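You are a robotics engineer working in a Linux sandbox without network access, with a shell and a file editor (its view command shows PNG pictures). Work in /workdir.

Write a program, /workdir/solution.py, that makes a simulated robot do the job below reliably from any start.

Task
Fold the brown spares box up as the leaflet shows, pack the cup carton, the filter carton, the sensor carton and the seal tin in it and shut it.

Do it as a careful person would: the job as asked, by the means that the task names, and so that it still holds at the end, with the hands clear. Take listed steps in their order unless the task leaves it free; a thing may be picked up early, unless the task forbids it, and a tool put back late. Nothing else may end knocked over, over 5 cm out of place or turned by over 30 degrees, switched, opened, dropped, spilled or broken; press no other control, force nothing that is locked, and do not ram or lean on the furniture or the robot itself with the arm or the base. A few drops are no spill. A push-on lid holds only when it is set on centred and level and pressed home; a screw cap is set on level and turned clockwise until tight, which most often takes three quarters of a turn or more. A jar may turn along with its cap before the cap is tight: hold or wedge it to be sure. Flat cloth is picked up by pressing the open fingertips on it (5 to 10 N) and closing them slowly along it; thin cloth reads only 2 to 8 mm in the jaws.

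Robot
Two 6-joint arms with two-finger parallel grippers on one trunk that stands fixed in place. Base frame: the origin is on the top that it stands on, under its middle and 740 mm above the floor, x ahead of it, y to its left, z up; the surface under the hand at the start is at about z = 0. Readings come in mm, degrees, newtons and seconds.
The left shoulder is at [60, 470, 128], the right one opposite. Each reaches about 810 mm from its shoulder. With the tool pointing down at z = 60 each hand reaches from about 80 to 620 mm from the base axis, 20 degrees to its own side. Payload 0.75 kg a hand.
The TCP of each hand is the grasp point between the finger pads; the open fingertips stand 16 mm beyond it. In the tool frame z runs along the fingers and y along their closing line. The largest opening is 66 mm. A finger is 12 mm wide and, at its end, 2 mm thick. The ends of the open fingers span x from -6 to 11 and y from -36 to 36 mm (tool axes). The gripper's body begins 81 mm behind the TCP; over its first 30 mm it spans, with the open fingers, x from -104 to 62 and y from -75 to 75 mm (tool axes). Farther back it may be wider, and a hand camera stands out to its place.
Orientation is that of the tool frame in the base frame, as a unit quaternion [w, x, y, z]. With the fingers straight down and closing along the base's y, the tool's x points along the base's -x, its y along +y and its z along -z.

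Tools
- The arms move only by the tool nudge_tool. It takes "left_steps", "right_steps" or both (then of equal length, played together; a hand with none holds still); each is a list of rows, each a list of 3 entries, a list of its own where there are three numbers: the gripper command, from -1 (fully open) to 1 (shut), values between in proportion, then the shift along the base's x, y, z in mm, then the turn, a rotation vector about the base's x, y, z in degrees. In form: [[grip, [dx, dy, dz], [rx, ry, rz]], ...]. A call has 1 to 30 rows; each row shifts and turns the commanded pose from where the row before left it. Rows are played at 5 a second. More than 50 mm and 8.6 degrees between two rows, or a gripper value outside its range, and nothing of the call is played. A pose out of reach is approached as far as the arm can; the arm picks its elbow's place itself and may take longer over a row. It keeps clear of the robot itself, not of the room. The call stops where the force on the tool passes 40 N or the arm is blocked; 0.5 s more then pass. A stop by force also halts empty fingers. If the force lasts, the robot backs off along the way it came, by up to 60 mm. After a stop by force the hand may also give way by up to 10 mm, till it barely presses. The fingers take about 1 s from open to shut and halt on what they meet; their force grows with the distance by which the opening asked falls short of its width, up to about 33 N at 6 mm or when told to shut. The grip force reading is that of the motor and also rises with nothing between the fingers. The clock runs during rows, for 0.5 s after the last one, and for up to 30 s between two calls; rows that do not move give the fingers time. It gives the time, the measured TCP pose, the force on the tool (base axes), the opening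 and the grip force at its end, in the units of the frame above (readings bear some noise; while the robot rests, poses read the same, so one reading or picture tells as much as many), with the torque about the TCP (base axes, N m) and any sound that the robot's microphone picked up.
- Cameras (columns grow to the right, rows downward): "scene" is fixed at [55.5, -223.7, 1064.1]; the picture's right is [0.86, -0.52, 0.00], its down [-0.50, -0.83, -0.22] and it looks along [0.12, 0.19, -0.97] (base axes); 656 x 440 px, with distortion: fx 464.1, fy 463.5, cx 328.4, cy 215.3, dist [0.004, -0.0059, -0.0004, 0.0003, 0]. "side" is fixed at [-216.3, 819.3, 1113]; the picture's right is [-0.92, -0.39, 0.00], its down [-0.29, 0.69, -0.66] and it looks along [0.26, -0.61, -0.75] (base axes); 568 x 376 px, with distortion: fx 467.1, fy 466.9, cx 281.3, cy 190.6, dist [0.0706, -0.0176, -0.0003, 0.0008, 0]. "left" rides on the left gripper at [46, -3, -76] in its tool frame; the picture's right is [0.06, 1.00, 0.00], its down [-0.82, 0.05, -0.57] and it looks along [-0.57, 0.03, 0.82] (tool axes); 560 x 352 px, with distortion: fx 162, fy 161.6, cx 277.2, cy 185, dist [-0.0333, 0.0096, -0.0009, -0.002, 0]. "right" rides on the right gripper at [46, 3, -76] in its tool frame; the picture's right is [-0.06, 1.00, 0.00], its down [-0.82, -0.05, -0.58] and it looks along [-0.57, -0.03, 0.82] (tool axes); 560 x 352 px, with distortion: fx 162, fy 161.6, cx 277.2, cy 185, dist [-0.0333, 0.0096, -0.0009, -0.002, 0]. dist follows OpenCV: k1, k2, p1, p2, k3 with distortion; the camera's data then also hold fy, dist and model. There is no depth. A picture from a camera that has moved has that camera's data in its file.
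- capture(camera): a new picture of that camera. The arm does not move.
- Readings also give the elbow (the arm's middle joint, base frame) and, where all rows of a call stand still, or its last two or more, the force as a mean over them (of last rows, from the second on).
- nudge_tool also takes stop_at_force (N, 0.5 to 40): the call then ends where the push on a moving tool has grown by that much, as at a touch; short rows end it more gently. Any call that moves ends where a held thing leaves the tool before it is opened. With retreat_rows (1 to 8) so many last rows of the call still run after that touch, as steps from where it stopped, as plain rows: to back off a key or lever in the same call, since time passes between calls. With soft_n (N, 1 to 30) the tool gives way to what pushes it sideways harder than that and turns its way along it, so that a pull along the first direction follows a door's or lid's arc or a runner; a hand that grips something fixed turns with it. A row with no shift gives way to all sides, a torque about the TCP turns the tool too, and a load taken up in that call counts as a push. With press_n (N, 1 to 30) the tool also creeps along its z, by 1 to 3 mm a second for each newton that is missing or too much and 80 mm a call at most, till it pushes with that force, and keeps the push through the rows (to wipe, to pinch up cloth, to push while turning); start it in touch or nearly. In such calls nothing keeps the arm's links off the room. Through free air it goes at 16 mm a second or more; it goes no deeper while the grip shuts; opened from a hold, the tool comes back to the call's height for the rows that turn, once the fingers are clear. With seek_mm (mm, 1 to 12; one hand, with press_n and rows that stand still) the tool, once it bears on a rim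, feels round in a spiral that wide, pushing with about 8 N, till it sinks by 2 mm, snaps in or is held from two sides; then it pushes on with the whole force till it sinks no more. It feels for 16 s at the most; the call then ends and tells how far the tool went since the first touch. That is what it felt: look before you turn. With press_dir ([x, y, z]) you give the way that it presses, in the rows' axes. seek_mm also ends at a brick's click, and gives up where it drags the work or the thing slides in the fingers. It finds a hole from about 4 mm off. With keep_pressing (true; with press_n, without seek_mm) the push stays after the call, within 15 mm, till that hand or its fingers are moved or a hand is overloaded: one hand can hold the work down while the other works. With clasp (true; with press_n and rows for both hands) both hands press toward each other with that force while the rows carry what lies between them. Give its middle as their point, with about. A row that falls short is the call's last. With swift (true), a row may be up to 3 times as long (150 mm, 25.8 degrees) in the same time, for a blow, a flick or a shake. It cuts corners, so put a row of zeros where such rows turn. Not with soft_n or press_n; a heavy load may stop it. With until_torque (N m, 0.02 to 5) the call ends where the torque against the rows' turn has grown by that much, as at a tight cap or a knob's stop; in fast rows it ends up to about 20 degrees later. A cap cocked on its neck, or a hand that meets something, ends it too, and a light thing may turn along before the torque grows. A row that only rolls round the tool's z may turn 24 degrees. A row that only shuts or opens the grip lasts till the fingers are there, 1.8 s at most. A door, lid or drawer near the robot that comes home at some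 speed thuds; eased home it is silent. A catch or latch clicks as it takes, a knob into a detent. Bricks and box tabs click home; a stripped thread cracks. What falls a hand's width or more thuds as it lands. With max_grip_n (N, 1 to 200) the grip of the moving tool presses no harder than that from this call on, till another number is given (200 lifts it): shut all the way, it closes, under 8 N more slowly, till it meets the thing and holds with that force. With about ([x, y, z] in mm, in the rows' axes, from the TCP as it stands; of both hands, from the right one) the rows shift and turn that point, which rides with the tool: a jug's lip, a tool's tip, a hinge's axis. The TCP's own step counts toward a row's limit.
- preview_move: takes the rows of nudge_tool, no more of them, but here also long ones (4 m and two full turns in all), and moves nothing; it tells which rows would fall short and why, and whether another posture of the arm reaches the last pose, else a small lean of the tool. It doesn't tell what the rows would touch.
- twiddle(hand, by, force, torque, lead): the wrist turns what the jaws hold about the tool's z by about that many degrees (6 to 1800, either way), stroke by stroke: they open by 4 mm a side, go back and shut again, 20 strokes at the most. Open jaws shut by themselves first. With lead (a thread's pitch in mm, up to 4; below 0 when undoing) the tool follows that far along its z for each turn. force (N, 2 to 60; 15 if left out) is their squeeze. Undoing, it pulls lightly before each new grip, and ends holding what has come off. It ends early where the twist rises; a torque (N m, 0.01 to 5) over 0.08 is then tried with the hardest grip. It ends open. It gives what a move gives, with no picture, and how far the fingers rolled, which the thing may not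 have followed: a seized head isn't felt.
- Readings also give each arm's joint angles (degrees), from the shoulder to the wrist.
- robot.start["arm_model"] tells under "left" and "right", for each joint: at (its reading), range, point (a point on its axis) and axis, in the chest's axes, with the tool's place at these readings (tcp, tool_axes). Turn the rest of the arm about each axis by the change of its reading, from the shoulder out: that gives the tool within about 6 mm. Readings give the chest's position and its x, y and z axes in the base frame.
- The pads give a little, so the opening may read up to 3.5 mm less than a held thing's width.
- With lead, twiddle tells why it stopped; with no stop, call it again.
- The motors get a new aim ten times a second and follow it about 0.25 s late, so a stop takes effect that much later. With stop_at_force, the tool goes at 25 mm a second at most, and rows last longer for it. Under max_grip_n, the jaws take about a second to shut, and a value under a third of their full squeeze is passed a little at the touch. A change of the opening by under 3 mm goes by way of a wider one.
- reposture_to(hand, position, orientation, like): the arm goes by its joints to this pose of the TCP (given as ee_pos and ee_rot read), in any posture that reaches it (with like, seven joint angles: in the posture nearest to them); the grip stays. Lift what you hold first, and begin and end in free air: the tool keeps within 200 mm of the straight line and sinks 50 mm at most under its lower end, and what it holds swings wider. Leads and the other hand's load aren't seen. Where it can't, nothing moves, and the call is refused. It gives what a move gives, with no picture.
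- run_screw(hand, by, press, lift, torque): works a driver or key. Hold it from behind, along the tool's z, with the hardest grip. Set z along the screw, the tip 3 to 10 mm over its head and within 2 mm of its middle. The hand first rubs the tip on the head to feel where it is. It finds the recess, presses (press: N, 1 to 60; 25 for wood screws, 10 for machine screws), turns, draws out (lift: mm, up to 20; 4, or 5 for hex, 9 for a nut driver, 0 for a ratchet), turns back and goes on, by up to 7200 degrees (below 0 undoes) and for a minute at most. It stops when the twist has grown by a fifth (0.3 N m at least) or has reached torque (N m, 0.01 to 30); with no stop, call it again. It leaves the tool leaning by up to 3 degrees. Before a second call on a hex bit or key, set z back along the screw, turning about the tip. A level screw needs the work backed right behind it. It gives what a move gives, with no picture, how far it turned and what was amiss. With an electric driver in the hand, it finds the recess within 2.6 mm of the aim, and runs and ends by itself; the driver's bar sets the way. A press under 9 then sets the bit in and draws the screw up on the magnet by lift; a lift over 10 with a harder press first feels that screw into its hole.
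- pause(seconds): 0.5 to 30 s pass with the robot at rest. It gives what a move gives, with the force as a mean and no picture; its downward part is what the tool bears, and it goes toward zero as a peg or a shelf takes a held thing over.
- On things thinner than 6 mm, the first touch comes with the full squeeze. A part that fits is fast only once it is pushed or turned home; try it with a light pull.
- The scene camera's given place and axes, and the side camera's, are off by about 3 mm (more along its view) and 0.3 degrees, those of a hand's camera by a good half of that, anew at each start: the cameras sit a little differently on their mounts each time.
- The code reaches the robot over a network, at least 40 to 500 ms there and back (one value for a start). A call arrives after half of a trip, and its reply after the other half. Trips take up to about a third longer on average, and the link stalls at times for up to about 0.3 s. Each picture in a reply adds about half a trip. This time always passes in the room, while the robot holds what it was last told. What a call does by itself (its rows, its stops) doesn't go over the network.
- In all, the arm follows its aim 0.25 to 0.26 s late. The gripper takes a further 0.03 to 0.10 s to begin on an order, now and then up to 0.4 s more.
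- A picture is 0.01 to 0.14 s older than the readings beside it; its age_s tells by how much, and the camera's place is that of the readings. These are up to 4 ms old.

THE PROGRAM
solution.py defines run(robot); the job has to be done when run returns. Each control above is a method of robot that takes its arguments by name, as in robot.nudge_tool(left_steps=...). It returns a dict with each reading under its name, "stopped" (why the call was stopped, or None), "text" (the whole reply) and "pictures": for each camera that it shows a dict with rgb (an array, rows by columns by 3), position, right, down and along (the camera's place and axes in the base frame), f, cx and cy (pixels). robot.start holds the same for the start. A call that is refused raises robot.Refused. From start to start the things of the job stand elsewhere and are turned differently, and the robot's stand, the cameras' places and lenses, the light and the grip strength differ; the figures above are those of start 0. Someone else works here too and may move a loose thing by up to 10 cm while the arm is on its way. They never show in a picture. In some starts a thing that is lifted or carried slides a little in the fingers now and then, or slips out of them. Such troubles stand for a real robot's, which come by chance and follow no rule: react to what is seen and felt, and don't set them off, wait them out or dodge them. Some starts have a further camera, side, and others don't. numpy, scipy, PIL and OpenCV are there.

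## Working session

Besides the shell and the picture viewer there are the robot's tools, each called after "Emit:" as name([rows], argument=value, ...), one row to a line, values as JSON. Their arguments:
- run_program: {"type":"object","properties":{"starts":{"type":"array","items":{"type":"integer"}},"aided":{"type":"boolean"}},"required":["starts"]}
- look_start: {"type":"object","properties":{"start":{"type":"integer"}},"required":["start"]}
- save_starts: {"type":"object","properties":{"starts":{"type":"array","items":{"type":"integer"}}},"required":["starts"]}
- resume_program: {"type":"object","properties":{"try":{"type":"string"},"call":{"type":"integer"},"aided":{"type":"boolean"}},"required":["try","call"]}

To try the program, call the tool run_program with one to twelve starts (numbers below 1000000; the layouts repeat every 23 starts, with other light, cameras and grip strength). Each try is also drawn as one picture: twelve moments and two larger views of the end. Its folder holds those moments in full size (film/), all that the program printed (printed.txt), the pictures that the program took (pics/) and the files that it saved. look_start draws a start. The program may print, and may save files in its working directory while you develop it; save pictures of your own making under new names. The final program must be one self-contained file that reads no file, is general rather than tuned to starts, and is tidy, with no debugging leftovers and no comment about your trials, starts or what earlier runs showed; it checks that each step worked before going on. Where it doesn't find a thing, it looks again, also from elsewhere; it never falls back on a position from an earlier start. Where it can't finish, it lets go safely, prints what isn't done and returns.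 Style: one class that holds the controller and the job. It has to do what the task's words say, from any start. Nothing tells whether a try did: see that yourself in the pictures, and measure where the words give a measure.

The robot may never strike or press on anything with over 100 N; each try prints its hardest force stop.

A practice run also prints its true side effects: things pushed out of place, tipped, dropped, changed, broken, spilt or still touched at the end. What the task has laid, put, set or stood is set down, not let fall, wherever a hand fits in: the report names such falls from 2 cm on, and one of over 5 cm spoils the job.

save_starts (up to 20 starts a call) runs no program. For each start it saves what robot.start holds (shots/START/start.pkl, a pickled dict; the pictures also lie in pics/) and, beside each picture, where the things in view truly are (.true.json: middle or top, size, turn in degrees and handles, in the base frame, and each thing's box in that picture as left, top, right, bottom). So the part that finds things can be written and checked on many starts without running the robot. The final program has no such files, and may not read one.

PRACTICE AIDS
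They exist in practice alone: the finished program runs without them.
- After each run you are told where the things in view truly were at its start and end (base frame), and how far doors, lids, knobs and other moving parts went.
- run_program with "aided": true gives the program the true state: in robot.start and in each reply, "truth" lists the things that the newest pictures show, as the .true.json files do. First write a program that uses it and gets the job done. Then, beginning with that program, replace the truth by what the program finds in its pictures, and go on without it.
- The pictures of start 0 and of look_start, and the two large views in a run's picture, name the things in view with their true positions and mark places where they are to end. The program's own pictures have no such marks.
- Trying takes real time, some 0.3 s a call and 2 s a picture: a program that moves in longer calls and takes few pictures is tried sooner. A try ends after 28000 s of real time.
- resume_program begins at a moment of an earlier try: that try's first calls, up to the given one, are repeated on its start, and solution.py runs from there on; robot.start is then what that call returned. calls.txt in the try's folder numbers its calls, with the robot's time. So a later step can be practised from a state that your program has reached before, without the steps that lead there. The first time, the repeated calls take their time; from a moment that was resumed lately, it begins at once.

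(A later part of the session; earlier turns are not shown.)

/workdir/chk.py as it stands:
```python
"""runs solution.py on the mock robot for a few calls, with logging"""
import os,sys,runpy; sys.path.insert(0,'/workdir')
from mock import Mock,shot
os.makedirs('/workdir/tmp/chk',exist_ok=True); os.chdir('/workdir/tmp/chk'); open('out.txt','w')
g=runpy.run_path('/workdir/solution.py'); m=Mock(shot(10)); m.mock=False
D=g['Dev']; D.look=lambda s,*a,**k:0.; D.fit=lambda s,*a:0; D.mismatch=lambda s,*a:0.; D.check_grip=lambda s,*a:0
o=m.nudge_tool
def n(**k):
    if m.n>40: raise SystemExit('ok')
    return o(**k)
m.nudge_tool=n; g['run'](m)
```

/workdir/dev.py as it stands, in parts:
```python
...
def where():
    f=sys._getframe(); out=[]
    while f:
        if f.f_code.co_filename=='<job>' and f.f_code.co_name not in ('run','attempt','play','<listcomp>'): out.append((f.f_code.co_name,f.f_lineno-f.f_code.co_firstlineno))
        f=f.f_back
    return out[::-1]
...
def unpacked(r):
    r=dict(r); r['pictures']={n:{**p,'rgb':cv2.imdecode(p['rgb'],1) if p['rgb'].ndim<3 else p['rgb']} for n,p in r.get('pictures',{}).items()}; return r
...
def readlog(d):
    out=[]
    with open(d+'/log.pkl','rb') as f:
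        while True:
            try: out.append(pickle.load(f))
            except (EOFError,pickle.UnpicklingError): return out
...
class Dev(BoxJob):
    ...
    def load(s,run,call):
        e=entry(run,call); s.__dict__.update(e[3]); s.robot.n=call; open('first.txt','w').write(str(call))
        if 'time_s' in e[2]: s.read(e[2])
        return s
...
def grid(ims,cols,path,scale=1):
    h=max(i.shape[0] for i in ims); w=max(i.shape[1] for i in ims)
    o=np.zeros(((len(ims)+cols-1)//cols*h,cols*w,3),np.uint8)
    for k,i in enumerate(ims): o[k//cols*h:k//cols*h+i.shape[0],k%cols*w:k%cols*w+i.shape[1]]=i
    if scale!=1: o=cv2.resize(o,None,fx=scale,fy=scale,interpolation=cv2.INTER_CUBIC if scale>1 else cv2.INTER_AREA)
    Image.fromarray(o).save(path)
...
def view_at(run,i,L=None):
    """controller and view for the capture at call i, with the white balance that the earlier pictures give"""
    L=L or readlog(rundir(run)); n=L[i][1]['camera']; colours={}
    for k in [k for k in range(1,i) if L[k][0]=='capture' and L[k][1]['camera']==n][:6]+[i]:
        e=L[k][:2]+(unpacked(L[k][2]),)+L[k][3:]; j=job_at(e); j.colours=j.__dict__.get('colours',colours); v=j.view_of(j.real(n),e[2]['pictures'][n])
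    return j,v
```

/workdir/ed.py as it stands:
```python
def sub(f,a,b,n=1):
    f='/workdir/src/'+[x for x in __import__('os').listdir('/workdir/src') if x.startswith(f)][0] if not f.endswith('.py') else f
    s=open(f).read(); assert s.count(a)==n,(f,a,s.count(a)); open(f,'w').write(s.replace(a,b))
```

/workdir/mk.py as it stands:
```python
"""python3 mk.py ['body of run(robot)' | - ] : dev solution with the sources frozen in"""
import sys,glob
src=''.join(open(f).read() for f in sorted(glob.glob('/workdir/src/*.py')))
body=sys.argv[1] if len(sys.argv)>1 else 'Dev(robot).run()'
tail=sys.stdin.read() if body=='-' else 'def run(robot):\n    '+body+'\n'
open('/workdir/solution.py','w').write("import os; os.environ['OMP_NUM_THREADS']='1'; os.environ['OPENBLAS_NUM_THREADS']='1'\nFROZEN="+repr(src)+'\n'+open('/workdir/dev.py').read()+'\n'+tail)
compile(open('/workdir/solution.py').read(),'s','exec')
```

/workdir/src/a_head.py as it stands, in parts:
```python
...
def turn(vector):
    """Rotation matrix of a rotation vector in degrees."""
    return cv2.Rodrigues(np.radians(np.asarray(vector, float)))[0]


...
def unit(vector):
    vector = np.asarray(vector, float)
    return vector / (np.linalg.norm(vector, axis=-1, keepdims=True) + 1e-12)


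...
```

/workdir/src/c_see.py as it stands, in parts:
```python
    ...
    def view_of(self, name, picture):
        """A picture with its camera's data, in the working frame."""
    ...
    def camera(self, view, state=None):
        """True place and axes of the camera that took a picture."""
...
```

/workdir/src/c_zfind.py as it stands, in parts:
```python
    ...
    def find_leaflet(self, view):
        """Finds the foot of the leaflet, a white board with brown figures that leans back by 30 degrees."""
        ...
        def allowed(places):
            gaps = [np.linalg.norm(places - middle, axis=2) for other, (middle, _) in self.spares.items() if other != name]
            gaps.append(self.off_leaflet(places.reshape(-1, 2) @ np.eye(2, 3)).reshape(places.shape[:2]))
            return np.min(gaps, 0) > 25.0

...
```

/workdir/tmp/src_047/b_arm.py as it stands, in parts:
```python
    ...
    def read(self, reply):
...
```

```bash
cd /workdir && cat src/d_room.py; cat dev.py
```

```text
    # ------------------------------------------------------------------ room to move

    def balls(self, hand, q, opening):
        """Middles and radii of balls that enclose a hand and its arm, the fingers' first."""
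        position, rotation = self.tool(hand, q)
        shoulder, elbow, wrist = self.chain(hand, q)[2][1:4]
        own = self.hand_balls(opening)
        crank = shoulder + about(2, SIGN[hand] * q[0]) @ about(1, q[1]) @ [0.0, 0.0, 300.0]
        links = np.vstack([np.linspace(wrist, elbow, 7)[1:], np.linspace(crank, shoulder, 5)[:-1]])
        return np.vstack([position + own[:, :3] @ rotation.T, links]), np.concatenate([own[:, 3], np.full(len(links), 36.0)])

    @staticmethod
    def apart(one, other):
        """Least distance between the balls of the two arms, less what the robot itself keeps between them."""
        return (cdist(one[0], other[0]) - one[1][:, None] - other[1]).min() - 8.0

    def off_card(self, balls, frames):
        """Least distance of balls from these panels of the box."""
        least = np.inf
        for name, (shift, rotation) in frames.items():
            local, corners = (balls[0] - shift) @ rotation, self.outline(name)
            sides = np.roll(corners, -1, 0) - corners
            beside = ((local[:, None, :2] - corners) * unit(sides[:, ::-1] * [1, -1])).sum(2).max(1)
            above = np.abs(local[:, 2] - CARD / 2) - CARD / 2
            least = min(least, (np.hypot(np.maximum(beside, 0.0), np.maximum(above, 0.0)) - balls[1]).min())
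        return least

    def off_leaflet(self, points):
        """How far each of these points is from the leaflet."""
        if self.leaflet is None:
            return np.full(len(points), np.inf)
        local = (points - self.leaflet[0]) @ self.leaflet[1]
        return np.linalg.norm(local - np.clip(local, [-210.0, 0.0, -200.0], [210.0, 305.0, 0.0]), axis=1)

    def off_room(self, balls):
        """Least distance of an arm's balls from the wall, the camera's pole, the leaflet and, but for the fingers, the table and the spares."""
        middles, radii = balls
        pole = np.hypot(middles[:, 0], middles[:, 1])
        gaps = [590.0 + middles[:, 1], pole - 22.0, self.off_leaflet(middles),
                np.hypot(np.maximum(pole - 48.0, 0.0), np.maximum(middles[:, 2] - 35.0, 0.0))]
        below = [middles[:, 2]] + [np.hypot(np.maximum(np.linalg.norm(middles[:, :2] - middle, axis=1) - 32.0, 0.0),
                                            np.maximum(middles[:, 2] - 26.0, 0.0)) for middle, _ in self.spares.values()]
        return min((np.min(gaps, 0) - radii).min(), (np.min(below, 0) - radii)[2 * len(FINGER):].min())

    def posture(self, hand, stop, anyway=False, near=UPRIGHT):
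        """Joint readings for a stop; where it is out of reach None, unless they are wanted anyway."""
        position, rotation = self.place(*stop[:4])
        q = self.solve(hand, position, rotation, near)
        return q if anyway or self.within_reach(q) and np.linalg.norm(self.tool(hand, q)[0] - position) < 0.5 else None

    def swept(self, hand, stops):
        """The arm's balls at each of these stops and the room that it keeps; none where they cannot be reached one from the other."""
        swept, room, q = [], np.inf, None
        for stop in stops:
            before, q = q, self.posture(hand, stop, near=UPRIGHT if q is None else q)
            if q is None or before is not None and np.abs(q - before).max() > 2.5:
                return [], -np.inf
            swept.append(self.balls(hand, q, stop.opening))
            room = min(room, self.off_room(swept[-1]), 2.0 * np.degrees(ENDS[5, 1] - np.abs(q[[3, 5]]).max()))
        return swept, room

    def travel(self, hand, q, opening=None):
        """Takes an arm to these joint readings by the shortest of a few ways that is clear of everything."""
        opening = self.grip[hand] if opening is None else opening
        other, frames = self.balls(OTHER[hand], self.joints[OTHER[hand]], self.width[OTHER[hand]]), self.frames()

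        def room(posture):
            balls = self.balls(hand, posture, opening)
            return min(self.apart(balls, other), self.off_room(balls), self.off_card(balls, frames), balls[0][:, 2].min())

        def moved(posture, back, shift):
            position, rotation = self.chain(hand, posture)[:2]
            return self.inverse(hand, position - back * rotation[:, 2] + shift, rotation, posture)

        start, chance = self.goal[hand], np.random.default_rng(0)
        ways = [[]] + [[moved(start, a, [0, 0, b]), moved(q, c, [0, 0, d])] for a, b, c, d in (
            (0, 40, 0, 40), (0, 0, 80, 0), (80, 0, 0, 0), (0, 90, 0, 0), (0, 0, 0, 90), (60, 0, 80, 0), (0, 90, 0, 90), (0, 150, 0, 150))]
        for count in range(150):
            ends = [moved(end, chance.uniform(0, 120), chance.uniform([-70, -70, 0], [70, 70, 120])) for end in (start, q)]
            middle = np.append(REST[:3], ends[count % 2][3:]) + chance.normal(0.0, 0.15, 6)
            ways.append([ends[0], middle, ends[1]] if count % 3 == 2 else ends)
        wanted, best = min(18.0, room(start) - 1.0, room(q) - 1.0), (-np.inf, None)
        ends_clear = self.within_reach(start) and self.within_reach(q)
        for way in filter(lambda way: all(map(self.within_reach, way)), ways):
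            legs, least = list(zip([start] + way, way + [q])), np.inf
            for posture in chance.permutation([a + (b - a) * share for a, b in legs for share in
                                               np.linspace(0.0, 1.0, int(np.abs(b - a) @ [22, 22, 22, 8, 8, 5]) + 2)]):
                least = min(least, room(posture) if posture[2] < 2.2 or self.within_reach(posture) or not ends_clear else -20.0)
                if least <= best[0]:
                    break
            best = max(best, (least, legs), key=lambda entry: entry[0])
            if least >= wanted:
                break
        if best[0] < min(room(start) - 1.0, -3.0):
            raise Trouble(f"no clear way for the {self.real(hand)} arm")
        self.pushing[hand] = np.zeros(3)
        self.play({hand: [(posture, opening, np.zeros(3)) for a, b in best[1] for posture in self.swing(hand, a, b)]}, True)

    # ------------------------------------------------------------------ holding the box down

    def let_go(self, hand):
        """Takes a hand off the card that it holds down."""
        if hand in self.holding:
            stop = self.holding.pop(hand)
            stop = stop._replace(point=self.fingertip(hand))
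            self.move(hand, [stop, stop._replace(point=stop.point + [0.0, 0.0, 8.0])], 4.0)
            self.move(hand, [stop._replace(point=stop.point + [0.0, 0.0, 8.0] - 55.0 * stop.rotation[:, 2])], 25.0, True)

    def set_down(self, hand):
        """Puts back on the table what a hand has lifted, if it still has hold of it."""
        stops = self.way_down.pop(hand, None)
        if stops and self.gripping(hand):
            self.move(hand, stops, 6.0)

    def gripping(self, hand):
        return self.width[hand] > self.grip[hand] + 0.6

    def release(self, hand, opening=30.0):
        """Opens the fingers where they are and draws them back."""
        self.relax(hand)
        stop = self.here(hand, opening)
        self.move(hand, [stop, stop], max_grip_n=200)
        self.move(hand, [stop._replace(point=stop.point - 55.0 * stop.rotation[:, 2])], 20.0, True)

    def withdraw(self, hand, waist=52.0):
        self.let_go(hand)
        self.travel(hand, np.array([np.radians(waist), *REST[1:5], np.clip(self.goal[hand][5], -1.6, 1.6)]))

    def off_shapes(self, balls, shapes):
        """Least distance of an arm, but for its fingertips, from the walls of the box in each of these shapes."""
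        keep = np.arange(len(balls[1])) % len(FINGER) + np.arange(len(balls[1])) // (2 * len(FINGER)) * 9 > 0
        walls = [{name: frame for name, frame in self.frames(self.shaped(shape)).items() if frame[1][2, 2] < 0.99} for shape in shapes]
        return min(self.off_card((balls[0][keep], balls[1][keep]), frames) for frames in walls)

    def homeward(self, hand, spot, tilt, swing, roll):
        """Orientation of a tool over a spot whose body leans toward the arm's foot, or by the swing to one side of it."""
        origin, yaw = self.box_pose()
        home = yaw.T @ ([60.0, -470.0 * SIGN[hand], 0.0] - origin)
        bearing = np.degrees(np.arctan2(home[1] - spot[1], home[0] - spot[0]))
        return turn([0, 0, bearing + swing]) @ turn([0, tilt, 0]) @ turn([0, 0, roll - swing]) @ turn([180, 0, 0])

    def holds(self, hand, spots, shapes):
        """Ways in which a hand can press on one of these spots with its shut fingers: (stop, balls, room)."""
        found, flat = [], {name: frame for name, frame in self.frames(local=True).items() if frame[1][2, 2] > 0.99}
        spots = [spot for spot in spots if self.off_card((np.array([[*spot, CARD]]), np.zeros(1)), flat) < 3.0]
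        for spot, tilt, swing, roll in product(spots, (15, 25, 35), (0, -40, 40), (0, -45, 45, -90, 90, -135, 135)):
            stop = Stop(np.array([*spot, CARD + 0.1 * tilt]), self.homeward(hand, spot, tilt, swing, roll), 0, 0.0)
            swept, room = self.swept(hand, [stop._replace(point=stop.point - 60.0 * stop.rotation[:, 2]), stop])
            if swept:
                found.append((stop, swept[1], min(room, self.off_shapes(swept[0], [{}]), self.off_shapes(swept[1], shapes))))
        return found

    def choose(self, hand, plans, spots, shapes):
        """The key of the first plan with ample room, else of that with the most, and the other hand's hold for it if it needs a new one."""
        helper, options = OTHER[hand], []
        for key, plan in plans.items():
            swept, room = self.swept(hand, plan)
            if swept:
                room = min(room, 3.0 * self.off_card(swept[0], self.frames()))
                options.append((key, tuple(map(np.concatenate, zip(*swept))), room))

        def best(holds):
            return max(((min(room, hold_room, self.apart(balls, hold_balls), 20.0) - 2.0 * np.log1p(rank), key, stop)
                        for rank, (key, balls, room) in enumerate(options) for stop, hold_balls, hold_room in holds),
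                       key=lambda entry: entry[0], default=(-np.inf, None, None))

        room, key, stop = best([(None, self.balls(helper, self.joints[helper], self.width[helper]), np.inf)])
        if spots and not (helper in self.holding and room > 8.0 and cdist([self.fingertip(helper)[:2]], spots).min() < 12.0):
            room, key, stop = best(self.holds(helper, spots, shapes))
        self.log("choose", hand, np.round(room), key, stop and stop.point[:2])
        if room < -5.0:
            raise Trouble(f"the {self.real(hand)} hand has no room for its work")
        return key, stop

    def hold(self, hand, stop, force=22.0):
        """Presses the card down with the shut fingers and stays there."""
        self.let_go(hand)
        self.travel(hand, self.posture(hand, stop._replace(point=stop.point - 60.0 * stop.rotation[:, 2]), True), 0.0)
        self.move(hand, [stop._replace(point=stop.point + [0.0, 0.0, 8.0])], 20.0)
        self.move(hand, [stop, stop._replace(push=(0.0, 0.0, -force))], 4.0)
        self.holding[hand] = stop

    def approach(self, hand, plan, options=((1,), (-1,)), spots=(), shapes=({},)):
        """Picks among a plan's options, has the other hand hold the card down at one of the spots, goes to
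        the plan's start and looks from there. Gives the option."""
        if spots:
            self.make_room(hand, [plan(*option) for option in options])
        option, hold = self.choose(hand, {option: plan(*option) for option in options}, spots, shapes)
        if hold:
            self.withdraw(hand)
            self.hold(OTHER[hand], hold)
        self.let_go(hand)
        first = plan(*option)[0]
        self.travel(hand, self.posture(hand, first, True), first.opening)
        if self.look(hand) > 25.0:
            raise Trouble("the box has moved")
        return option

    def prepare(self, hand, plan, *choices):
        """Approaches a plan and gives its stops for what was seen from there."""
        return plan(*self.approach(hand, plan, *choices))

    def check_grip(self, hand, what, width=CARD):
        """Makes sure that the jaws hold something of this width."""
        if not max(width - 4.5, 0.6) < self.width[hand] < width + 4.0:
            raise Trouble(f"the {self.real(hand)} hand does not hold the {what}")
import pickle, numpy as np, time, sys, glob, os, cv2, copy, traceback
from PIL import Image
np.set_printoptions(precision=1,suppress=True,linewidth=200)
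def source(parts=None):
    return ''.join(open(f).read() for f in sorted(glob.glob('/workdir/src/*.py')))
import types; sys.modules['job']=types.ModuleType('job'); G=sys.modules['job'].__dict__
SRC=globals().get('FROZEN') or source()
exec(compile(SRC,'<job>','exec'),G); globals().update({k:v for k,v in G.items() if not k.startswith('__') and k!='run'})
import linecache; linecache.cache['<job>']=(len(SRC),None,SRC.splitlines(True),'<job>')
TN={'front':'front wall','rim':'wall top','inner':'inner wall','back':'back wall','lid':'lid','flap':'lid flap'}
for s,n in (('+','right'),('-','left')): TN.update({'side'+s:n+' side','front ear'+s:n+' front ear','back ear'+s:n+' back ear','wing'+s:n+' lid wing'})
def where():
    f=sys._getframe(); out=[]
    while f:
        if f.f_code.co_filename=='<job>' and f.f_code.co_name not in ('run','attempt','play','<listcomp>'): out.append((f.f_code.co_name,f.f_lineno-f.f_code.co_firstlineno))
        f=f.f_back
    return out[::-1]
def packed(r):
    r=dict(r); r['pictures']={n:{**p,'rgb':cv2.imencode('.png',np.ascontiguousarray(p['rgb']),[cv2.IMWRITE_PNG_COMPRESSION,1])[1]} for n,p in r.get('pictures',{}).items()}; return r
def unpacked(r):
    r=dict(r); r['pictures']={n:{**p,'rgb':cv2.imdecode(p['rgb'],1) if p['rgb'].ndim<3 else p['rgb']} for n,p in r.get('pictures',{}).items()}; return r
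class Rec:
    def __init__(s,robot):
        s.robot=robot; s.start=robot.start; s.Refused=robot.Refused; s.f=open('log.pkl','wb'); s.n=0; s.last=robot.start; s.job=None; s.time=robot.start.get('time_s',0)
        s.keep=getattr(robot,'mock',0) is not True
        pickle.dump(('start',{},packed(robot.start),None,[]),s.f)
    def __getattr__(s,n):
        def f(**k):
            r=getattr(s.robot,n)(**k); s.n+=1; s.last=r
            if 'time_s' in r: s.time=r['time_s']
            if r.get('stopped') and s.job: s.job.log('STOP',r['stopped'][:110],where()[:3])
            if s.keep: pickle.dump((n,k,packed(r),s.job.snap() if s.job else None,where()),s.f); s.f.flush()
            return r
        return f
def readlog(d):
    out=[]
    with open(d+'/log.pkl','rb') as f:
        while True:
            try: out.append(pickle.load(f))
            except (EOFError,pickle.UnpicklingError): return out
def truth_of(r,mirrored=False):
    T={t['name']:t for t in r.get('truth',[])}; out={}
    for k,n in TN.items():
        if mirrored: k=k.translate(str.maketrans('+-','-+'))
        if 'brown spares box '+n in T: out[k]=T['brown spares box '+n]['now']
    if 'brown spares box' in T:
        b=T['brown spares box']; out['box']=[b['centre'][0],b['centre'][1],b['yaw'],b['tilt'],b['centre'][2]]
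        if mirrored: out['box'][1]*=-1; out['box'][2]=(360-b['yaw'])%360-180
    return out
def short(k): return k.replace('front ear','fe').replace('back ear','be').replace('side','s').replace('wing','w')
class Dev(BoxJob):
    def __init__(s,robot,record=True):
        s.out=open('out.txt','a') if record else sys.stdout
        super().__init__(Rec(robot) if record else robot)
        s.first=0; s.last_step=99
        if record: s.robot.job=s; open('src.txt','w').write(SRC)
    def log(s,*a): print(f'[{getattr(s.robot,"n",0)}]',*a,file=s.out,flush=True)
    def snap(s): return {k:v for k,v in s.__dict__.items() if k not in ('robot','out','edges','first','last_step') and not callable(v)}
    def truth(s): return truth_of(s.robot.last,s.mirrored)
    def errors(s):
        t=s.truth(); b=t.pop('box',None)
        return (f"dbox {s.state[SLOT['box']]-b[:3]} " if b else '')+' '.join(f'{short(k)} {s.angle(k):.0f}/{v:.0f}' for k,v in t.items() if abs(v-s.angle(k))>3.5)
    def steps(s): return list(super().steps())[s.first:s.last_step]
    def attempt(s,stage,step,arguments,creases):
        i=[x[2:4] for x in BoxJob.steps(s)].index((step,arguments))
        pickle.dump((s.robot.n,s.snap()),open(f'ck_{i}.pkl','wb')); s.index=i
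        s.log('STEP',i,step.__name__,*arguments,'t',round(s.robot.time),'box',s.state[SLOT['box']])
        super().attempt(stage,step,arguments,creases)
        t=s.truth()
        if creases and t: s.log('  done',' '.join(f'{short(k)} {s.angle(k):.0f}/{t.get(k,np.nan):.0f}' for k in creases))
    def look(s,*hands,doubtful=()):
        before={h:s.fingertip(h) for h in hands}; t0=time.process_time(); moved=super().look(*hands,doubtful=doubtful)
        s.log('  look',*[f'{h[0]} {s.fingertip(h)-before[h]}' for h in hands],f'moved {moved:.0f} cpu {time.process_time()-t0:.1f}',s.errors())
        return moved
    def resume(s,run,step,last=99):
        n,d=pickle.load(open(glob.glob(f'/workdir/runs/{run}*/ck_{step}.pkl')[0],'rb')); s.__dict__.update(d); s.robot.n=n; s.first=step; s.last_step=last; s.index=step-1
        open('first.txt','w').write(str(n)); s.begin=lambda:None; return s
    def load(s,run,call):
        e=entry(run,call); s.__dict__.update(e[3]); s.robot.n=call; open('first.txt','w').write(str(call))
        if 'time_s' in e[2]: s.read(e[2])
        return s
    def run(s):
        try: super().run()
        except Exception: s.log('CRASH',traceback.format_exc()); print('crash')
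        s.log('END t',round(s.robot.time),s.errors())
    def st(s,h,f=0,tag=''):
        t=s.truth(); b=t.pop('box',None); o=s.__dict__.setdefault('_told',{})
        ch=' '.join(f"{short(k)}={v:.0f}" for k,v in t.items() if abs(v-o.get(k,0))>1.4); o.update({k:v for k,v in t.items() if abs(v-o.get(k,0))>1.4})
        s.log(tag,h[0],'tip',s.fingertip(h,f),'F',s.force[h].round(),'w',s.width[h],'box',b and [int(x) for x in b[:4]],ch)
    def draw(s,view,state=None):
        im=view['rgb'].clip(0,255).astype(np.uint8).copy()
        e=s.seen_edges(view,s.state if state is None else state)
        for p,b in zip(e['pixels'],e['behind']):
            if b>.99: im[int(round(p[1])),int(round(p[0]))]=(0,0,255)
        return im
def grid(ims,cols,path,scale=1):
    h=max(i.shape[0] for i in ims); w=max(i.shape[1] for i in ims)
    o=np.zeros(((len(ims)+cols-1)//cols*h,cols*w,3),np.uint8)
    for k,i in enumerate(ims): o[k//cols*h:k//cols*h+i.shape[0],k%cols*w:k%cols*w+i.shape[1]]=i
    if scale!=1: o=cv2.resize(o,None,fx=scale,fy=scale,interpolation=cv2.INTER_CUBIC if scale>1 else cv2.INTER_AREA)
    Image.fromarray(o).save(path)
class Fake:
    def __init__(s,start): s.start=start; s.last=start; s.n=0
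def shot(n): return pickle.load(open(f'/workdir/shots/{n}/start.pkl','rb'))
def lastrun(k=1): return sorted(glob.glob('/workdir/runs/*'))[-k]
def rundir(run): return sorted(glob.glob(f'/workdir/runs/{run}*'))[0]
Z=np.zeros(3); A=np.array
def hull_points(opening):
    secs=[(16,-2.6,9.4,0,2),(8,-6,11.5,0,4.5),(0,-9,14,.5,7.5),(-20,-17,17,2,16),(-40,-28,27,4,26),(-75,-28,27,5,27)]
    P=[]
    for z in np.arange(16,-76,-4.):
        c=[np.interp(-z,[-s[0] for s in secs],[s[k] for s in secs]) for k in range(1,5)]
        for x in np.linspace(c[0],c[1],5):
            for y in (c[2],(c[2]+c[3])/2,c[3]): P+=[(x,opening/2+y,z),(x,-opening/2-y,z)]
    n=len(P)
    for lo,hi in (((-40,-75,-105),(35,75,-75)),((40,-12,-95),(62,12,-73)),((-120,-25,-148),(-40,25,-100)),((-38,-38,-230),(38,38,-105))):
        P+=[(x,y,z) for x in np.linspace(lo[0],hi[0],6) for y in np.linspace(lo[1],hi[1],11) for z in np.linspace(lo[2],hi[2],4)]
    return np.array(P),n
def panel_gaps(j,pts,state=None):
    out={}
    for name,(sh,R) in j.frames(state,local=True).items():
        l=(pts-sh)@R; c=j.outline(name); s=np.roll(c,-1,0)-c; n=unit(np.stack([s[:,1],-s[:,0]],1))
        d=np.maximum(((l[:,None,:2]-c)*n).sum(2).max(1),0); e=np.maximum(np.abs(l[:,2]-1.5)-1.5,0); out[name]=np.hypot(d,e)
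    return out
def first_of(d): return int(open(d+'/first.txt').read()) if os.path.exists(d+'/first.txt') else 0
def entry(run,call):
    d=rundir(run); e=readlog(d)[call-first_of(d)]; return e[:2]+(unpacked(e[2]),)+e[3:]
def job_at(e,start=None):
    """a controller as it was just after the call of this log entry"""
    j=Dev.__new__(Dev); j.out=sys.stdout; j.robot=Fake(e[2]); j.edges=j.edge_points(); j.clicks=0; j.__dict__.update(copy.deepcopy(e[3]))
    if 'left_ee_pos' in e[2]: j.read(e[2])
    return j
def view_at(run,i,L=None):
    """controller and view for the capture at call i, with the white balance that the earlier pictures give"""
    L=L or readlog(rundir(run)); n=L[i][1]['camera']; colours={}
    for k in [k for k in range(1,i) if L[k][0]=='capture' and L[k][1]['camera']==n][:6]+[i]:
        e=L[k][:2]+(unpacked(L[k][2]),)+L[k][3:]; j=job_at(e); j.colours=j.__dict__.get('colours',colours); v=j.view_of(j.real(n),e[2]['pictures'][n])
    return j,v
```

```bash
cd /workdir && ls tmp/*.py | tr '\n' ' '; ls -t tmp/*.py | head -5; ls -t tmp/*.png | head; ls shots | tr '\n' ' '
```

```text
tmp/a.py tmp/all.py tmp/an1.py tmp/an2.py tmp/an3.py tmp/an4.py tmp/cal1.py tmp/cal2.py tmp/carve.py tmp/col.py tmp/d1.py tmp/d2.py tmp/d3.py tmp/d4.py tmp/d5.py tmp/d6.py tmp/d7.py tmp/dbg.py tmp/dev_old.py tmp/e.py tmp/exp032.py tmp/mock_old.py tmp/mres.py tmp/probe.py tmp/rect.py tmp/relook.py tmp/sp.py tmp/t1.py tmp/t2.py tmp/t3.py tmp/t4.py tmp/t5.py tmp/t6.py tmp/t7.py tmp/t8.py tmp/t9.py tmp/x1.py tmp/x_lock.py tmp/a.py
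tmp/e.py
tmp/sp.py
tmp/relook.py
tmp/x_lock.py
tmp/a.png
tmp/b.png
0 1 10 11 12 13 14 15 16 17 18 19 2 20 21 22 3 4 5 6 7 8 9 
```

```bash
cd /workdir && cat tmp/a.py; ls runs | tail -30 | tr '\n' ' '; grep leaflet runs/046*102*/out.txt | head -5; python3 -c "
import json,glob
for n in range(23):
    t=json.load(open(glob.glob(f'shots/{n}/pics/*scene*.true.json')[0]))
    t=t if isinstance(t,list) else t.get('things',t)
    d={x['name']:x for x in t}
    l=[v for k,v in d.items() if 'leaflet' in k]; b=d.get('brown spares box')
    print(n,[ (round(x['centre'][0]),round(x['centre'][1]),round(x['yaw'])) for x in l], (round(b['centre'][0]),round(b['centre'][1]),round(b['yaw'])) if b else None)
"
```

```text
from dev import *
def test(j,v,T):
    loc=j.locate; res=[]
    def locate(*a):
        r=loc(*a); res.append(r)
        if len(res)==1: res.append(loc(*a,lambda p:np.linalg.norm(p-r[1:3],axis=2)>170))
        return r
    j.locate=locate; j.log=lambda *a:0; j.find_leaflet(v); lf=j.leaflet; mid=lf[0]+lf[1]@[0,152,0]
    return f"{res[2][0]:.2f}/{res[1][0]:.2f} "+(f"{(mid[:2]-np.array(T['centre'][:2])*[1,-1 if j.mirrored else 1]).round().astype(int)}" if T else str(mid.round()))
for run in sorted(glob.glob('runs/04[67]_*')):
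    L=readlog(run); T=([t for i,e in enumerate(L) for t in e[2].get('truth',[]) if t['name']=='leaflet']+[None])[0]
    i=[i for i in range(1,9) if L[i][0]=='capture'][0]; j,v=view_at('',i,L)
    j2,_=view_at('',i,L); j2.colours={}; j2.state*=0; v0=j2.view_of('scene',unpacked(L[0][2])['pictures']['scene'])
    print(run[-3:],test(j2,v0,T),'|',test(j,v,T),end=' ;; ')
042_start20 042_start5 042_start7 043_start20 044_start20 045_start20 046_start101 046_start102 046_start103 046_start104 046_start105 046_start106 046_start107 046_start108 046_start109 046_start110 046_start111 046_start113 047_start108 047_start112 047_start114 047_start115 047_start116 047_start117 047_start118 047_start119 047_start120 047_start121 047_start122 047_start123 0 [(486, 77, -90)] (159, 139, 18)
1 [(471, 79, -73)] (163, 87, 0)
2 [] (179, -135, -145)
3 [(486, 111, -78)] (184, 133, 27)
4 [(468, 33, -91)] (179, 67, 37)
5 [] (174, -128, 160)
6 [(473, 155, -84)] (151, 105, 0)
7 [] (187, -119, -151)
8 [] (224, 93, -9)
9 [(470, 126, -74)] (186, 85, 11)
10 [(492, 107, -85)] (216, 93, 1)
11 [(469, 114, -85)] (196, 145, -2)
12 [(477, 147, -98)] (201, 98, -9)
13 [(483, 123, -105)] (168, 62, 8)
14 [(491, 154, -75)] (185, 80, -10)
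15 [] (172, -143, 146)
16 [(492, 79, -90)] (210, 67, 4)
17 [(464, 181, -82)] (198, 61, -3)
18 [(476, 113, -99)] (179, 113, 17)
19 [] (146, -144, -165)
20 [(494, 149, -99)] (135, 146, -3)
21 [(488, 150, -77)] (205, 77, -1)
22 [(490, 124, -85)] (174, 99, -21)
```

```bash
cd /workdir && time python3 -c "import sys; sys.path.insert(0,'.'); exec(open('tmp/a.py').read())"
```

```text
101 0.74/0.45 [-22 -10] | 0.74/0.44 [-25  -8] ;; 102 0.62/0.68 [-23   7] | 0.65/0.72 [-23   7] ;; 103 0.48/0.43 [-18   5] | 0.75/0.49 [-19   3] ;; 104 0.50/0.33 [-24  -6] | 0.69/0.46 [-23  -3] ;; 105 0.70/0.44 [-16   2] | 0.69/0.39 [-16   2] ;; 106 0.73/0.38 [-16  -4] | 0.73/0.37 [-18  -3] ;; 107 0.70/0.46 [14  6] | 0.69/0.46 [14  6] ;; 108 0.82/0.43 [-31   5] | 0.82/0.41 [-31   5] ;; 109 0.71/0.44 [-17  -2] | 0.71/0.45 [-17  -2] ;; 110 0.76/0.54 [-10   4] | 0.74/0.54 [-10   4] ;; 111 0.72/0.41 [18 -3] | 0.72/0.39 [18 -3] ;; 113 0.75/0.36 [-17  -1] | 0.74/0.32 [-17  -1] ;; 108 0.82/0.43 [-31   5] | 0.82/0.41 [-31   5] ;; 112 0.55/0.45 [-16   2] | 0.74/0.58 [-16  -2] ;; 114 0.70/0.38 [-15  -3] | 0.70/0.38 [-15  -3] ;; 115 0.78/0.45 [-19   4] | 0.78/0.45 [-19   4] ;; 116 0.79/0.46 [-11  -6] | 0.78/0.47 [-11  -6] ;; 117 0.65/0.46 [16 -5] | 0.65/0.43 [18 -5] ;; 118 0.62/0.44 [-16 -10] | 0.73/0.44 [-16 -10] ;; 119 0.70/0.50 [-14   0] | 0.70/0.50 [-14  -2] ;; 120 0.73/0.43 [17  7] | 0.72/0.48 [17  7] ;; 121 0.76/0.40 [-18   4] | 0.75/0.40 [-18   5] ;; 122 0.63/0.50 [-148.  110.  132.] | 0.67/0.50 [-145.  110.  132.] ;; 123 0.50/0.48 [-24  11] | 0.70/0.48 [-22  11] ;; 
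real	0m11.897s
user	0m11.685s
sys	0m0.305s
```

```bash
cd /workdir && cat > tmp/e.py <<'EOF'
from ed import sub
sub('c_zfind','''        """Finds the foot of the leaflet, a white board with brown figures that leans back by 30 degrees."""''',
'''        """Finds the foot of the leaflet, a white board with brown figures that stands by the blank and leans back by 30 degrees."""''')
sub('c_zfind','''        _, x, y, yaw = self.locate([view], evidence, solids, np.array([150.0, 0.0]), 340.0, np.arange(-180, 180, 5), 6.0)
''','''        blank = self.state[SLOT["box"]][:2]
        _, x, y, yaw = self.locate([view], evidence, solids, blank, 400.0, np.arange(-180, 180, 5), 6.0,
                                   lambda places: np.linalg.norm(places - blank, axis=2) < 400.0)
''')
EOF
python3 -c "import sys; sys.path.insert(0,'.'); exec(open('tmp/e.py').read())"
cat > tmp/a.py <<'EOF'
from dev import *
def test(j,v,T):
    loc=j.locate; res=[]
    def locate(*a):
        r=loc(*a); res.append(r)
        if len(res)==1: res.append(loc(*a[:-1],lambda p:a[-1](p)&(np.linalg.norm(p-r[1:3],axis=2)>170)))
        return r
    j.locate=locate; j.log=lambda *a:0; j.find_leaflet(v); lf=j.leaflet; mid=lf[0]+lf[1]@[0,152,0]
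    return f"{res[0][0]:.2f}/{res[1][0]:.2f} d{np.linalg.norm(lf[0][:2]-j.state[SLOT['box']][:2]):.0f} "+(f"{(mid[:2]-np.array(T['centre'][:2])*[1,-1 if j.mirrored else 1]).round().astype(int)}" if T else str(mid.round()))
for run in sorted(glob.glob('runs/04[67]_*')):
    L=readlog(run); T=([t for i,e in enumerate(L) for t in e[2].get('truth',[]) if t['name']=='leaflet']+[None])[0]
    i=[i for i in range(1,9) if L[i][0]=='capture'][0]; j,v=view_at('',i,L)
    j2,_=view_at('',i,L); j2.colours={}; v0=j2.view_of('scene',unpacked(L[0][2])['pictures']['scene'])
    print(run[-3:],test(j2,v0,T),'|',test(j,v,T),end=' ;; ')
EOF
python3 -c "import sys; sys.path.insert(0,'.'); exec(open('tmp/a.py').read())"
```

```text
101 0.77/0.43 d188 [-25  -8] | 0.78/0.41 d188 [-25  -8] ;; 102 0.70/0.70 d342 [-254  305] | 0.71/0.70 d182 [-23   7] ;; 103 0.47/0.45 d184 [-17   5] | 0.78/0.43 d181 [-20   4] ;; 104 0.45/0.37 d187 [-24  -5] | 0.63/0.44 d187 [-24  -4] ;; 105 0.76/0.43 d238 [-16   1] | 0.71/0.39 d239 [-16   3] ;; 106 0.78/0.46 d219 [-17  -3] | 0.78/0.39 d219 [-17  -3] ;; 107 0.74/0.44 d274 [14  6] | 0.74/0.44 d274 [14  6] ;; 108 0.81/0.44 d181 [-31   6] | 0.82/0.40 d181 [-31   6] ;; 109 0.69/0.43 d200 [-18  -1] | 0.69/0.43 d200 [-18  -1] ;; 110 0.78/0.49 d208 [-10   5] | 0.78/0.49 d208 [-10   5] ;; 111 0.72/0.39 d226 [18 -3] | 0.72/0.41 d226 [18 -3] ;; 113 0.72/0.51 d196 [-16  -2] | 0.73/0.47 d196 [-16  -2] ;; 108 0.81/0.44 d181 [-31   6] | 0.82/0.40 d181 [-31   6] ;; 112 0.56/0.33 d265 [-15   1] | 0.74/0.43 d265 [-15  -1] ;; 114 0.71/0.43 d223 [-14  -3] | 0.71/0.47 d223 [-14  -3] ;; 115 0.80/0.45 d235 [-20   4] | 0.80/0.45 d235 [-20   4] ;; 116 0.75/0.47 d223 [-12  -6] | 0.75/0.47 d223 [-12  -6] ;; 117 0.70/0.39 d266 [18 -5] | 0.70/0.41 d266 [18 -5] ;; 118 0.69/0.67 d214 [-16 -10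] | 0.70/0.69 d215 [-15  -9] ;; 119 0.74/0.57 d198 [-14   0] | 0.73/0.57 d198 [-14  -1] ;; 120 0.72/0.43 d270 [18  7] | 0.72/0.46 d270 [18  7] ;; 121 0.80/0.42 d232 [-17   5] | 0.80/0.42 d232 [-17   5] ;; 122 0.61/0.42 d262 [-147.  112.  132.] | 0.64/0.46 d262 [-147.  112.  132.] ;; 123 0.51/0.46 d166 [-22  11] | 0.69/0.45 d166 [-22  11] ;; 
```

```bash
cd /workdir && cat > tmp/b.py <<'EOF'
from dev import *
ims=[]
for run in ('runs/046_start102','runs/047_start118'):
    L=readlog(run); i=[i for i in range(1,9) if L[i][0]=='capture'][0]; j,v=view_at('',i,L)
    loc=j.locate; ev=[]
    def locate(*a): ev.append(a[1][0]); return loc(*a)
    j.locate=locate; j.log=lambda *a:0; j.find_leaflet(v)
    ims+= [v['rgb'].clip(0,255).astype(np.uint8), np.dstack([np.uint8(127+127*ev[0].clip(-1,1))]*3)]
grid(ims,2,'tmp/a.png')
EOF
python3 -c "import sys; sys.path.insert(0,'.'); exec(open('tmp/b.py').read())"
```

```text
(no output)
```

View /workdir/tmp/a.png

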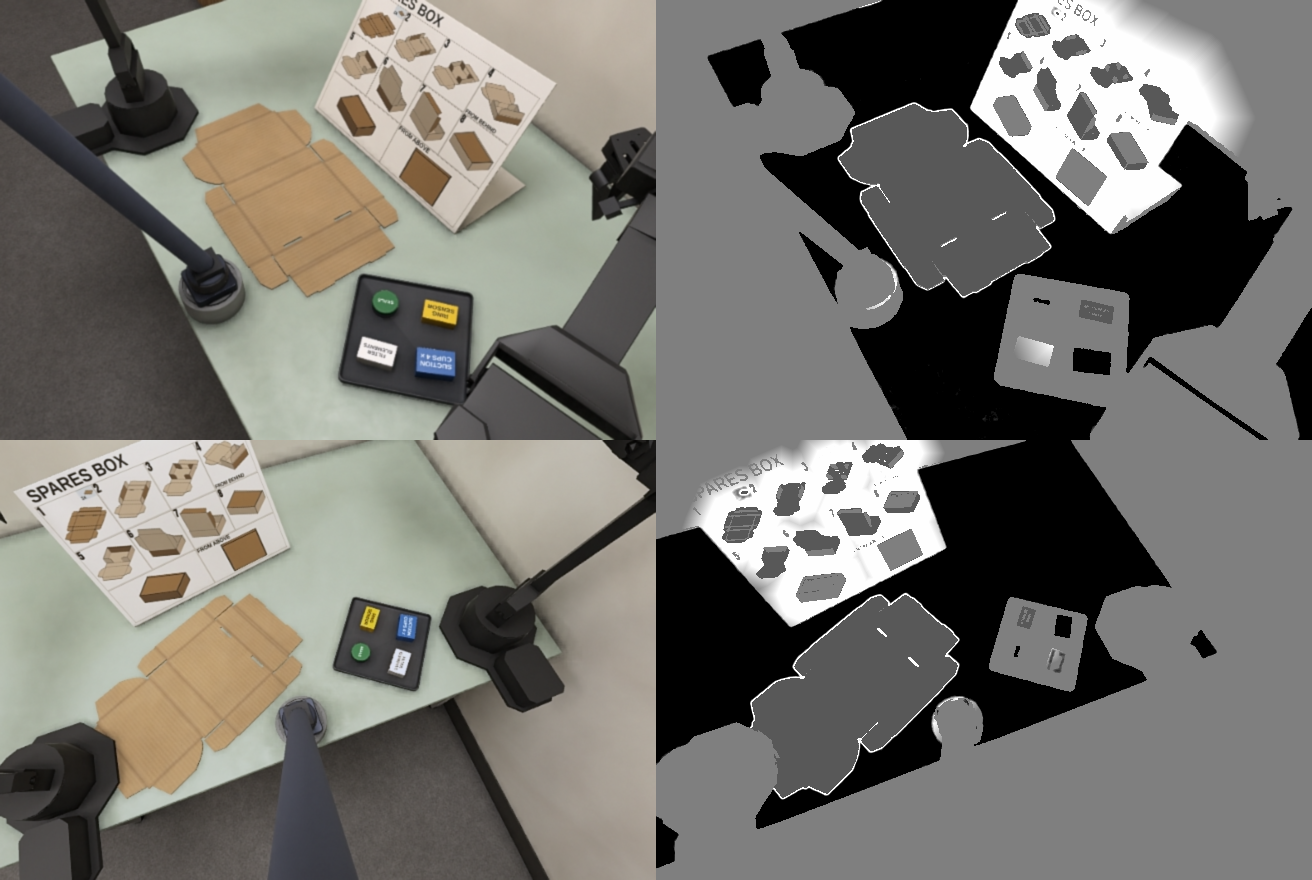

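```bash
cd /workdir && cat > tmp/e.py <<'EOF'
from ed import sub
sub('c_zfind','''that stands by the blank and leans back by 30 degrees."""''','''that faces the blank and leans back by 30 degrees."""''')
sub('c_zfind','''        blank = self.state[SLOT["box"]][:2]
        _, x, y, yaw = self.locate([view], evidence, solids, blank, 400.0, np.arange(-180, 180, 5), 6.0,
                                   lambda places: np.linalg.norm(places - blank, axis=2) < 400.0)
''','''        blank, yaws = self.state[SLOT["box"]][:2], np.arange(-180, 180, 5)
        _, x, y, yaw = self.locate([view], evidence, solids, blank, 360.0, yaws, 6.0,
                                   lambda places: np.array([unit(places - blank) @ turn([0, 0, yaw])[:2, 1] > 0.6 for yaw in yaws]))
''')
sub('c_zfind','''        scores = scores / full
        places = ground[half:-half, half:-half, :2]
        if allowed:
            scores[:, ~allowed(places)] = -1.0
''','''        places = ground[half:-half, half:-half, :2]
        scores = np.where(allowed(places) if allowed else True, scores / full, -1.0)
''')
EOF
python3 -c "import sys; sys.path.insert(0,'.'); exec(open('tmp/e.py').read())"
python3 -c "import sys; sys.path.insert(0,'.'); exec(open('tmp/a.py').read())"
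```

```text
101 0.77/0.39 d188 [-25  -8] | 0.78/0.39 d188 [-25  -8] ;; 102 0.70/0.65 d193 [-546  -34] | 0.70/0.68 d193 [-546  -34] ;; 103 0.47/0.35 d184 [-17   5] | 0.78/0.32 d181 [-20   4] ;; 104 0.45/0.33 d187 [-24  -5] | 0.63/0.31 d187 [-24  -4] ;; 105 0.76/0.39 d238 [-16   1] | 0.71/0.38 d239 [-16   3] ;; 106 0.78/0.39 d219 [-17  -3] | 0.78/0.39 d219 [-17  -3] ;; 107 0.74/0.36 d274 [14  6] | 0.74/0.38 d274 [14  6] ;; 108 0.81/0.44 d181 [-31   6] | 0.82/0.40 d181 [-31   6] ;; 109 0.69/0.32 d200 [-18  -1] | 0.69/0.32 d200 [-18  -1] ;; 110 0.78/0.38 d208 [-10   5] | 0.78/0.37 d208 [-10   5] ;; 111 0.72/0.38 d226 [18 -3] | 0.72/0.40 d226 [18 -3] ;; 113 0.72/0.36 d196 [-16  -2] | 0.73/0.35 d196 [-16  -2] ;; 108 0.81/0.44 d181 [-31   6] | 0.82/0.40 d181 [-31   6] ;; 112 0.56/0.33 d265 [-15   1] | 0.74/0.40 d265 [-15  -1] ;; 114 0.71/0.40 d223 [-14  -3] | 0.71/0.40 d223 [-14  -3] ;; 115 0.80/0.33 d235 [-20   4] | 0.80/0.33 d235 [-20   4] ;; 116 0.75/0.37 d223 [-12  -6] | 0.75/0.36 d223 [-12  -6] ;; 117 0.70/0.36 d266 [18 -5] | 0.70/0.36 d266 [18 -5] ;; 118 0.63/0.62 d243 [-416 -262] | 0.70/0.63 d215 [-15  -9] ;; 119 0.74/0.47 d198 [-14   0] | 0.73/0.47 d198 [-14  -1] ;; 120 0.72/0.43 d270 [18  7] | 0.72/0.44 d270 [18  7] ;; 121 0.80/0.38 d232 [-17   5] | 0.80/0.39 d232 [-17   5] ;; 122 0.61/0.35 d262 [-147.  112.  132.] | 0.64/0.39 d262 [-147.  112.  132.] ;; 123 0.51/0.36 d166 [-22  11] | 0.69/0.36 d166 [-22  11] ;; 
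```

```bash
cd /workdir && grep -n "def project" -A16 src/c_see.py; grep -n "def sample" -A8 src/c_see.py; cat > tmp/b.py <<'EOF'
from dev import *
run='runs/046_start102'
L=readlog(run); i=[i for i in range(1,9) if L[i][0]=='capture'][0]; j,v=view_at('',i,L)
loc=j.locate; ev=[]
def locate(*a):
    r=loc(*a); print(r); ev.append(a[1][0]); return r
j.locate=locate; j.log=lambda *a:0; j.find_leaflet(v)
print(j.camera(v)[0], j.state[SLOT['box']])
EOF
python3 -c "import sys; sys.path.insert(0,'.'); exec(open('tmp/b.py').read())"
```

```text
59:    def project(view, camera, points):
60-        """Pixels of points; NaN for points far outside the field of view."""
61-        local = (points - camera[0]) @ camera[1]
62-        depth = np.where(local[..., 2] > 5.0, local[..., 2], np.nan)
63-        x, y = local[..., 0] / depth, local[..., 1] / depth
64-        k, r2 = view["dist"], x * x + y * y
65-        scale = 1.0 + k[0] * np.minimum(r2, 5.0) + k[1] * np.minimum(r2, 5.0) ** 2
66-        return np.stack([x * scale + 2 * k[2] * x * y + k[3] * (r2 + 2 * x * x),
67-                         y * scale + k[2] * (r2 + 2 * y * y) + 2 * k[3] * x * y], -1) * view["focus"] + view["middle"]
68-
69-    @staticmethod
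70-    def sample(image, pixels, outside=np.nan):
71-        pixels = np.nan_to_num(pixels, nan=-9.0)
72-        return map_coordinates(image, [pixels[..., 1], pixels[..., 0]], order=1, cval=outside)
73-
74-    def see_fingers(self, view):
75-        """Learns how a hand's camera sits on its mount from where its picture shows the fingertips."""
70:    def sample(image, pixels, outside=np.nan):
71-        pixels = np.nan_to_num(pixels, nan=-9.0)
72-        return map_coordinates(image, [pixels[..., 1], pixels[..., 0]], order=1, cval=outside)
73-
74-    def see_fingers(self, view):
75-        """Learns how a hand's camera sits on its mount from where its picture shows the fingertips."""
76-        hand, steps = view["name"], np.arange(-7.0, 7.1, 0.25)
77-        slot = SLOT[hand][-6:]
78-
(0.6985855102539062, np.float64(32.0), np.float64(43.0), np.int64(105))
(0.41639116406440735, np.float64(19.5), np.float64(93.0), np.int64(105))
[ -89.1 -484.2  799.3] [212.  97.   1.]
```

```bash
cd /workdir && cat > tmp/e.py <<'EOF'
from ed import sub
sub('c_zfind','''scores / full, -1.0)''','''scores / np.sqrt(full * full.max()), -1.0)''')
EOF
python3 -c "import sys; sys.path.insert(0,'.'); exec(open('tmp/e.py').read())"
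python3 -c "import sys; sys.path.insert(0,'.'); exec(open('tmp/a.py').read())"; cat tmp/sp.py | head -30
```

```text
101 0.73/0.31 d188 [-25  -8] | 0.74/0.32 d188 [-25  -8] ;; 102 0.58/0.34 d181 [-23   7] | 0.61/0.34 d181 [-23   9] ;; 103 0.46/0.34 d184 [-17   5] | 0.77/0.31 d181 [-20   4] ;; 104 0.45/0.27 d187 [-24  -5] | 0.63/0.23 d187 [-24  -4] ;; 105 0.57/0.29 d238 [-16   1] | 0.54/0.28 d239 [-16   3] ;; 106 0.77/0.30 d219 [-17  -2] | 0.77/0.31 d219 [-17  -2] ;; 107 0.72/0.33 d274 [14  6] | 0.72/0.30 d274 [14  6] ;; 108 0.68/0.37 d181 [-31   6] | 0.68/0.34 d181 [-31   6] ;; 109 0.65/0.29 d200 [-18  -1] | 0.65/0.29 d200 [-18  -1] ;; 110 0.77/0.33 d208 [-10   5] | 0.77/0.33 d208 [-10   5] ;; 111 0.70/0.32 d226 [18 -3] | 0.70/0.32 d226 [18 -3] ;; 113 0.71/0.35 d195 [-17  -2] | 0.71/0.33 d195 [-17  -2] ;; 108 0.68/0.37 d181 [-31   6] | 0.68/0.33 d181 [-31   6] ;; 112 0.55/0.30 d265 [-15   1] | 0.73/0.39 d265 [-15  -1] ;; 114 0.66/0.30 d223 [-14  -3] | 0.66/0.30 d223 [-14  -3] ;; 115 0.80/0.32 d235 [-20   4] | 0.80/0.29 d235 [-20   4] ;; 116 0.73/0.34 d223 [-12  -6] | 0.74/0.34 d223 [-12  -6] ;; 117 0.68/0.31 d266 [18 -5] | 0.68/0.31 d266 [18 -5] ;; 118 0.61/0.35 d215 [-15  -9] | 0.69/0.35 d215 [-15  -9] ;; 119 0.68/0.33 d198 [-14   0] | 0.68/0.33 d198 [-14  -1] ;; 120 0.72/0.31 d270 [18  7] | 0.71/0.32 d270 [18  7] ;; 121 0.78/0.32 d232 [-17   5] | 0.78/0.32 d232 [-17   5] ;; 122 0.61/0.24 d262 [-147.  112.  132.] | 0.63/0.27 d262 [-147.  112.  132.] ;; 123 0.49/0.28 d166 [-22  11] | 0.67/0.28 d166 [-22  11] ;; from dev import *
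D=pickle.load(open('tmp/spares.pkl','rb')); j=job_at(entry('047_start122',398)); R={}; j.leaflet=None
j.log=lambda *a: setattr(j,'said',a)
for run,i,st,v,T in D:
    j.state=st; v={k:(x.astype(np.float32) if getattr(x,'dtype',0)==np.float16 else x) for k,x in v.items()}
    for k,t in T.items():
        j.spares={}; j.find_spare(k,v,t[:2],45.,0); s=j.said[3]; m=j.spares[k][0]
        R.setdefault((k,v['name']),[]).append((round(s,2),run[:3]+run[-4:],i,round(np.linalg.norm(m-t[:2]))))
for k,r in sorted(R.items()):
    r.sort(key=lambda x:x[0]); print(k,len(r),'median',r[len(r)//2][0],'worst err',max(x[3] for x in r),[x[:4] for x in r[:4]])
```

```bash
cd /workdir && (python3 mock.py 2 & python3 mock.py 16; wait) 2>&1 | tail -8; grep -c . tmp/mock/2/out.txt; grep "TROUBLE\|CRASH\|END" tmp/mock/2/out.txt tmp/mock/16/out.txt | cut -c1-200; python3 mk.py && python3 chk.py
```

```text
2 calls 334 time 880 cpu 39
16 calls 337 time 887 cpu 42
104
tmp/mock/2/out.txt:[342] END t 880 
tmp/mock/16/out.txt:[345] END t 887 ok
```

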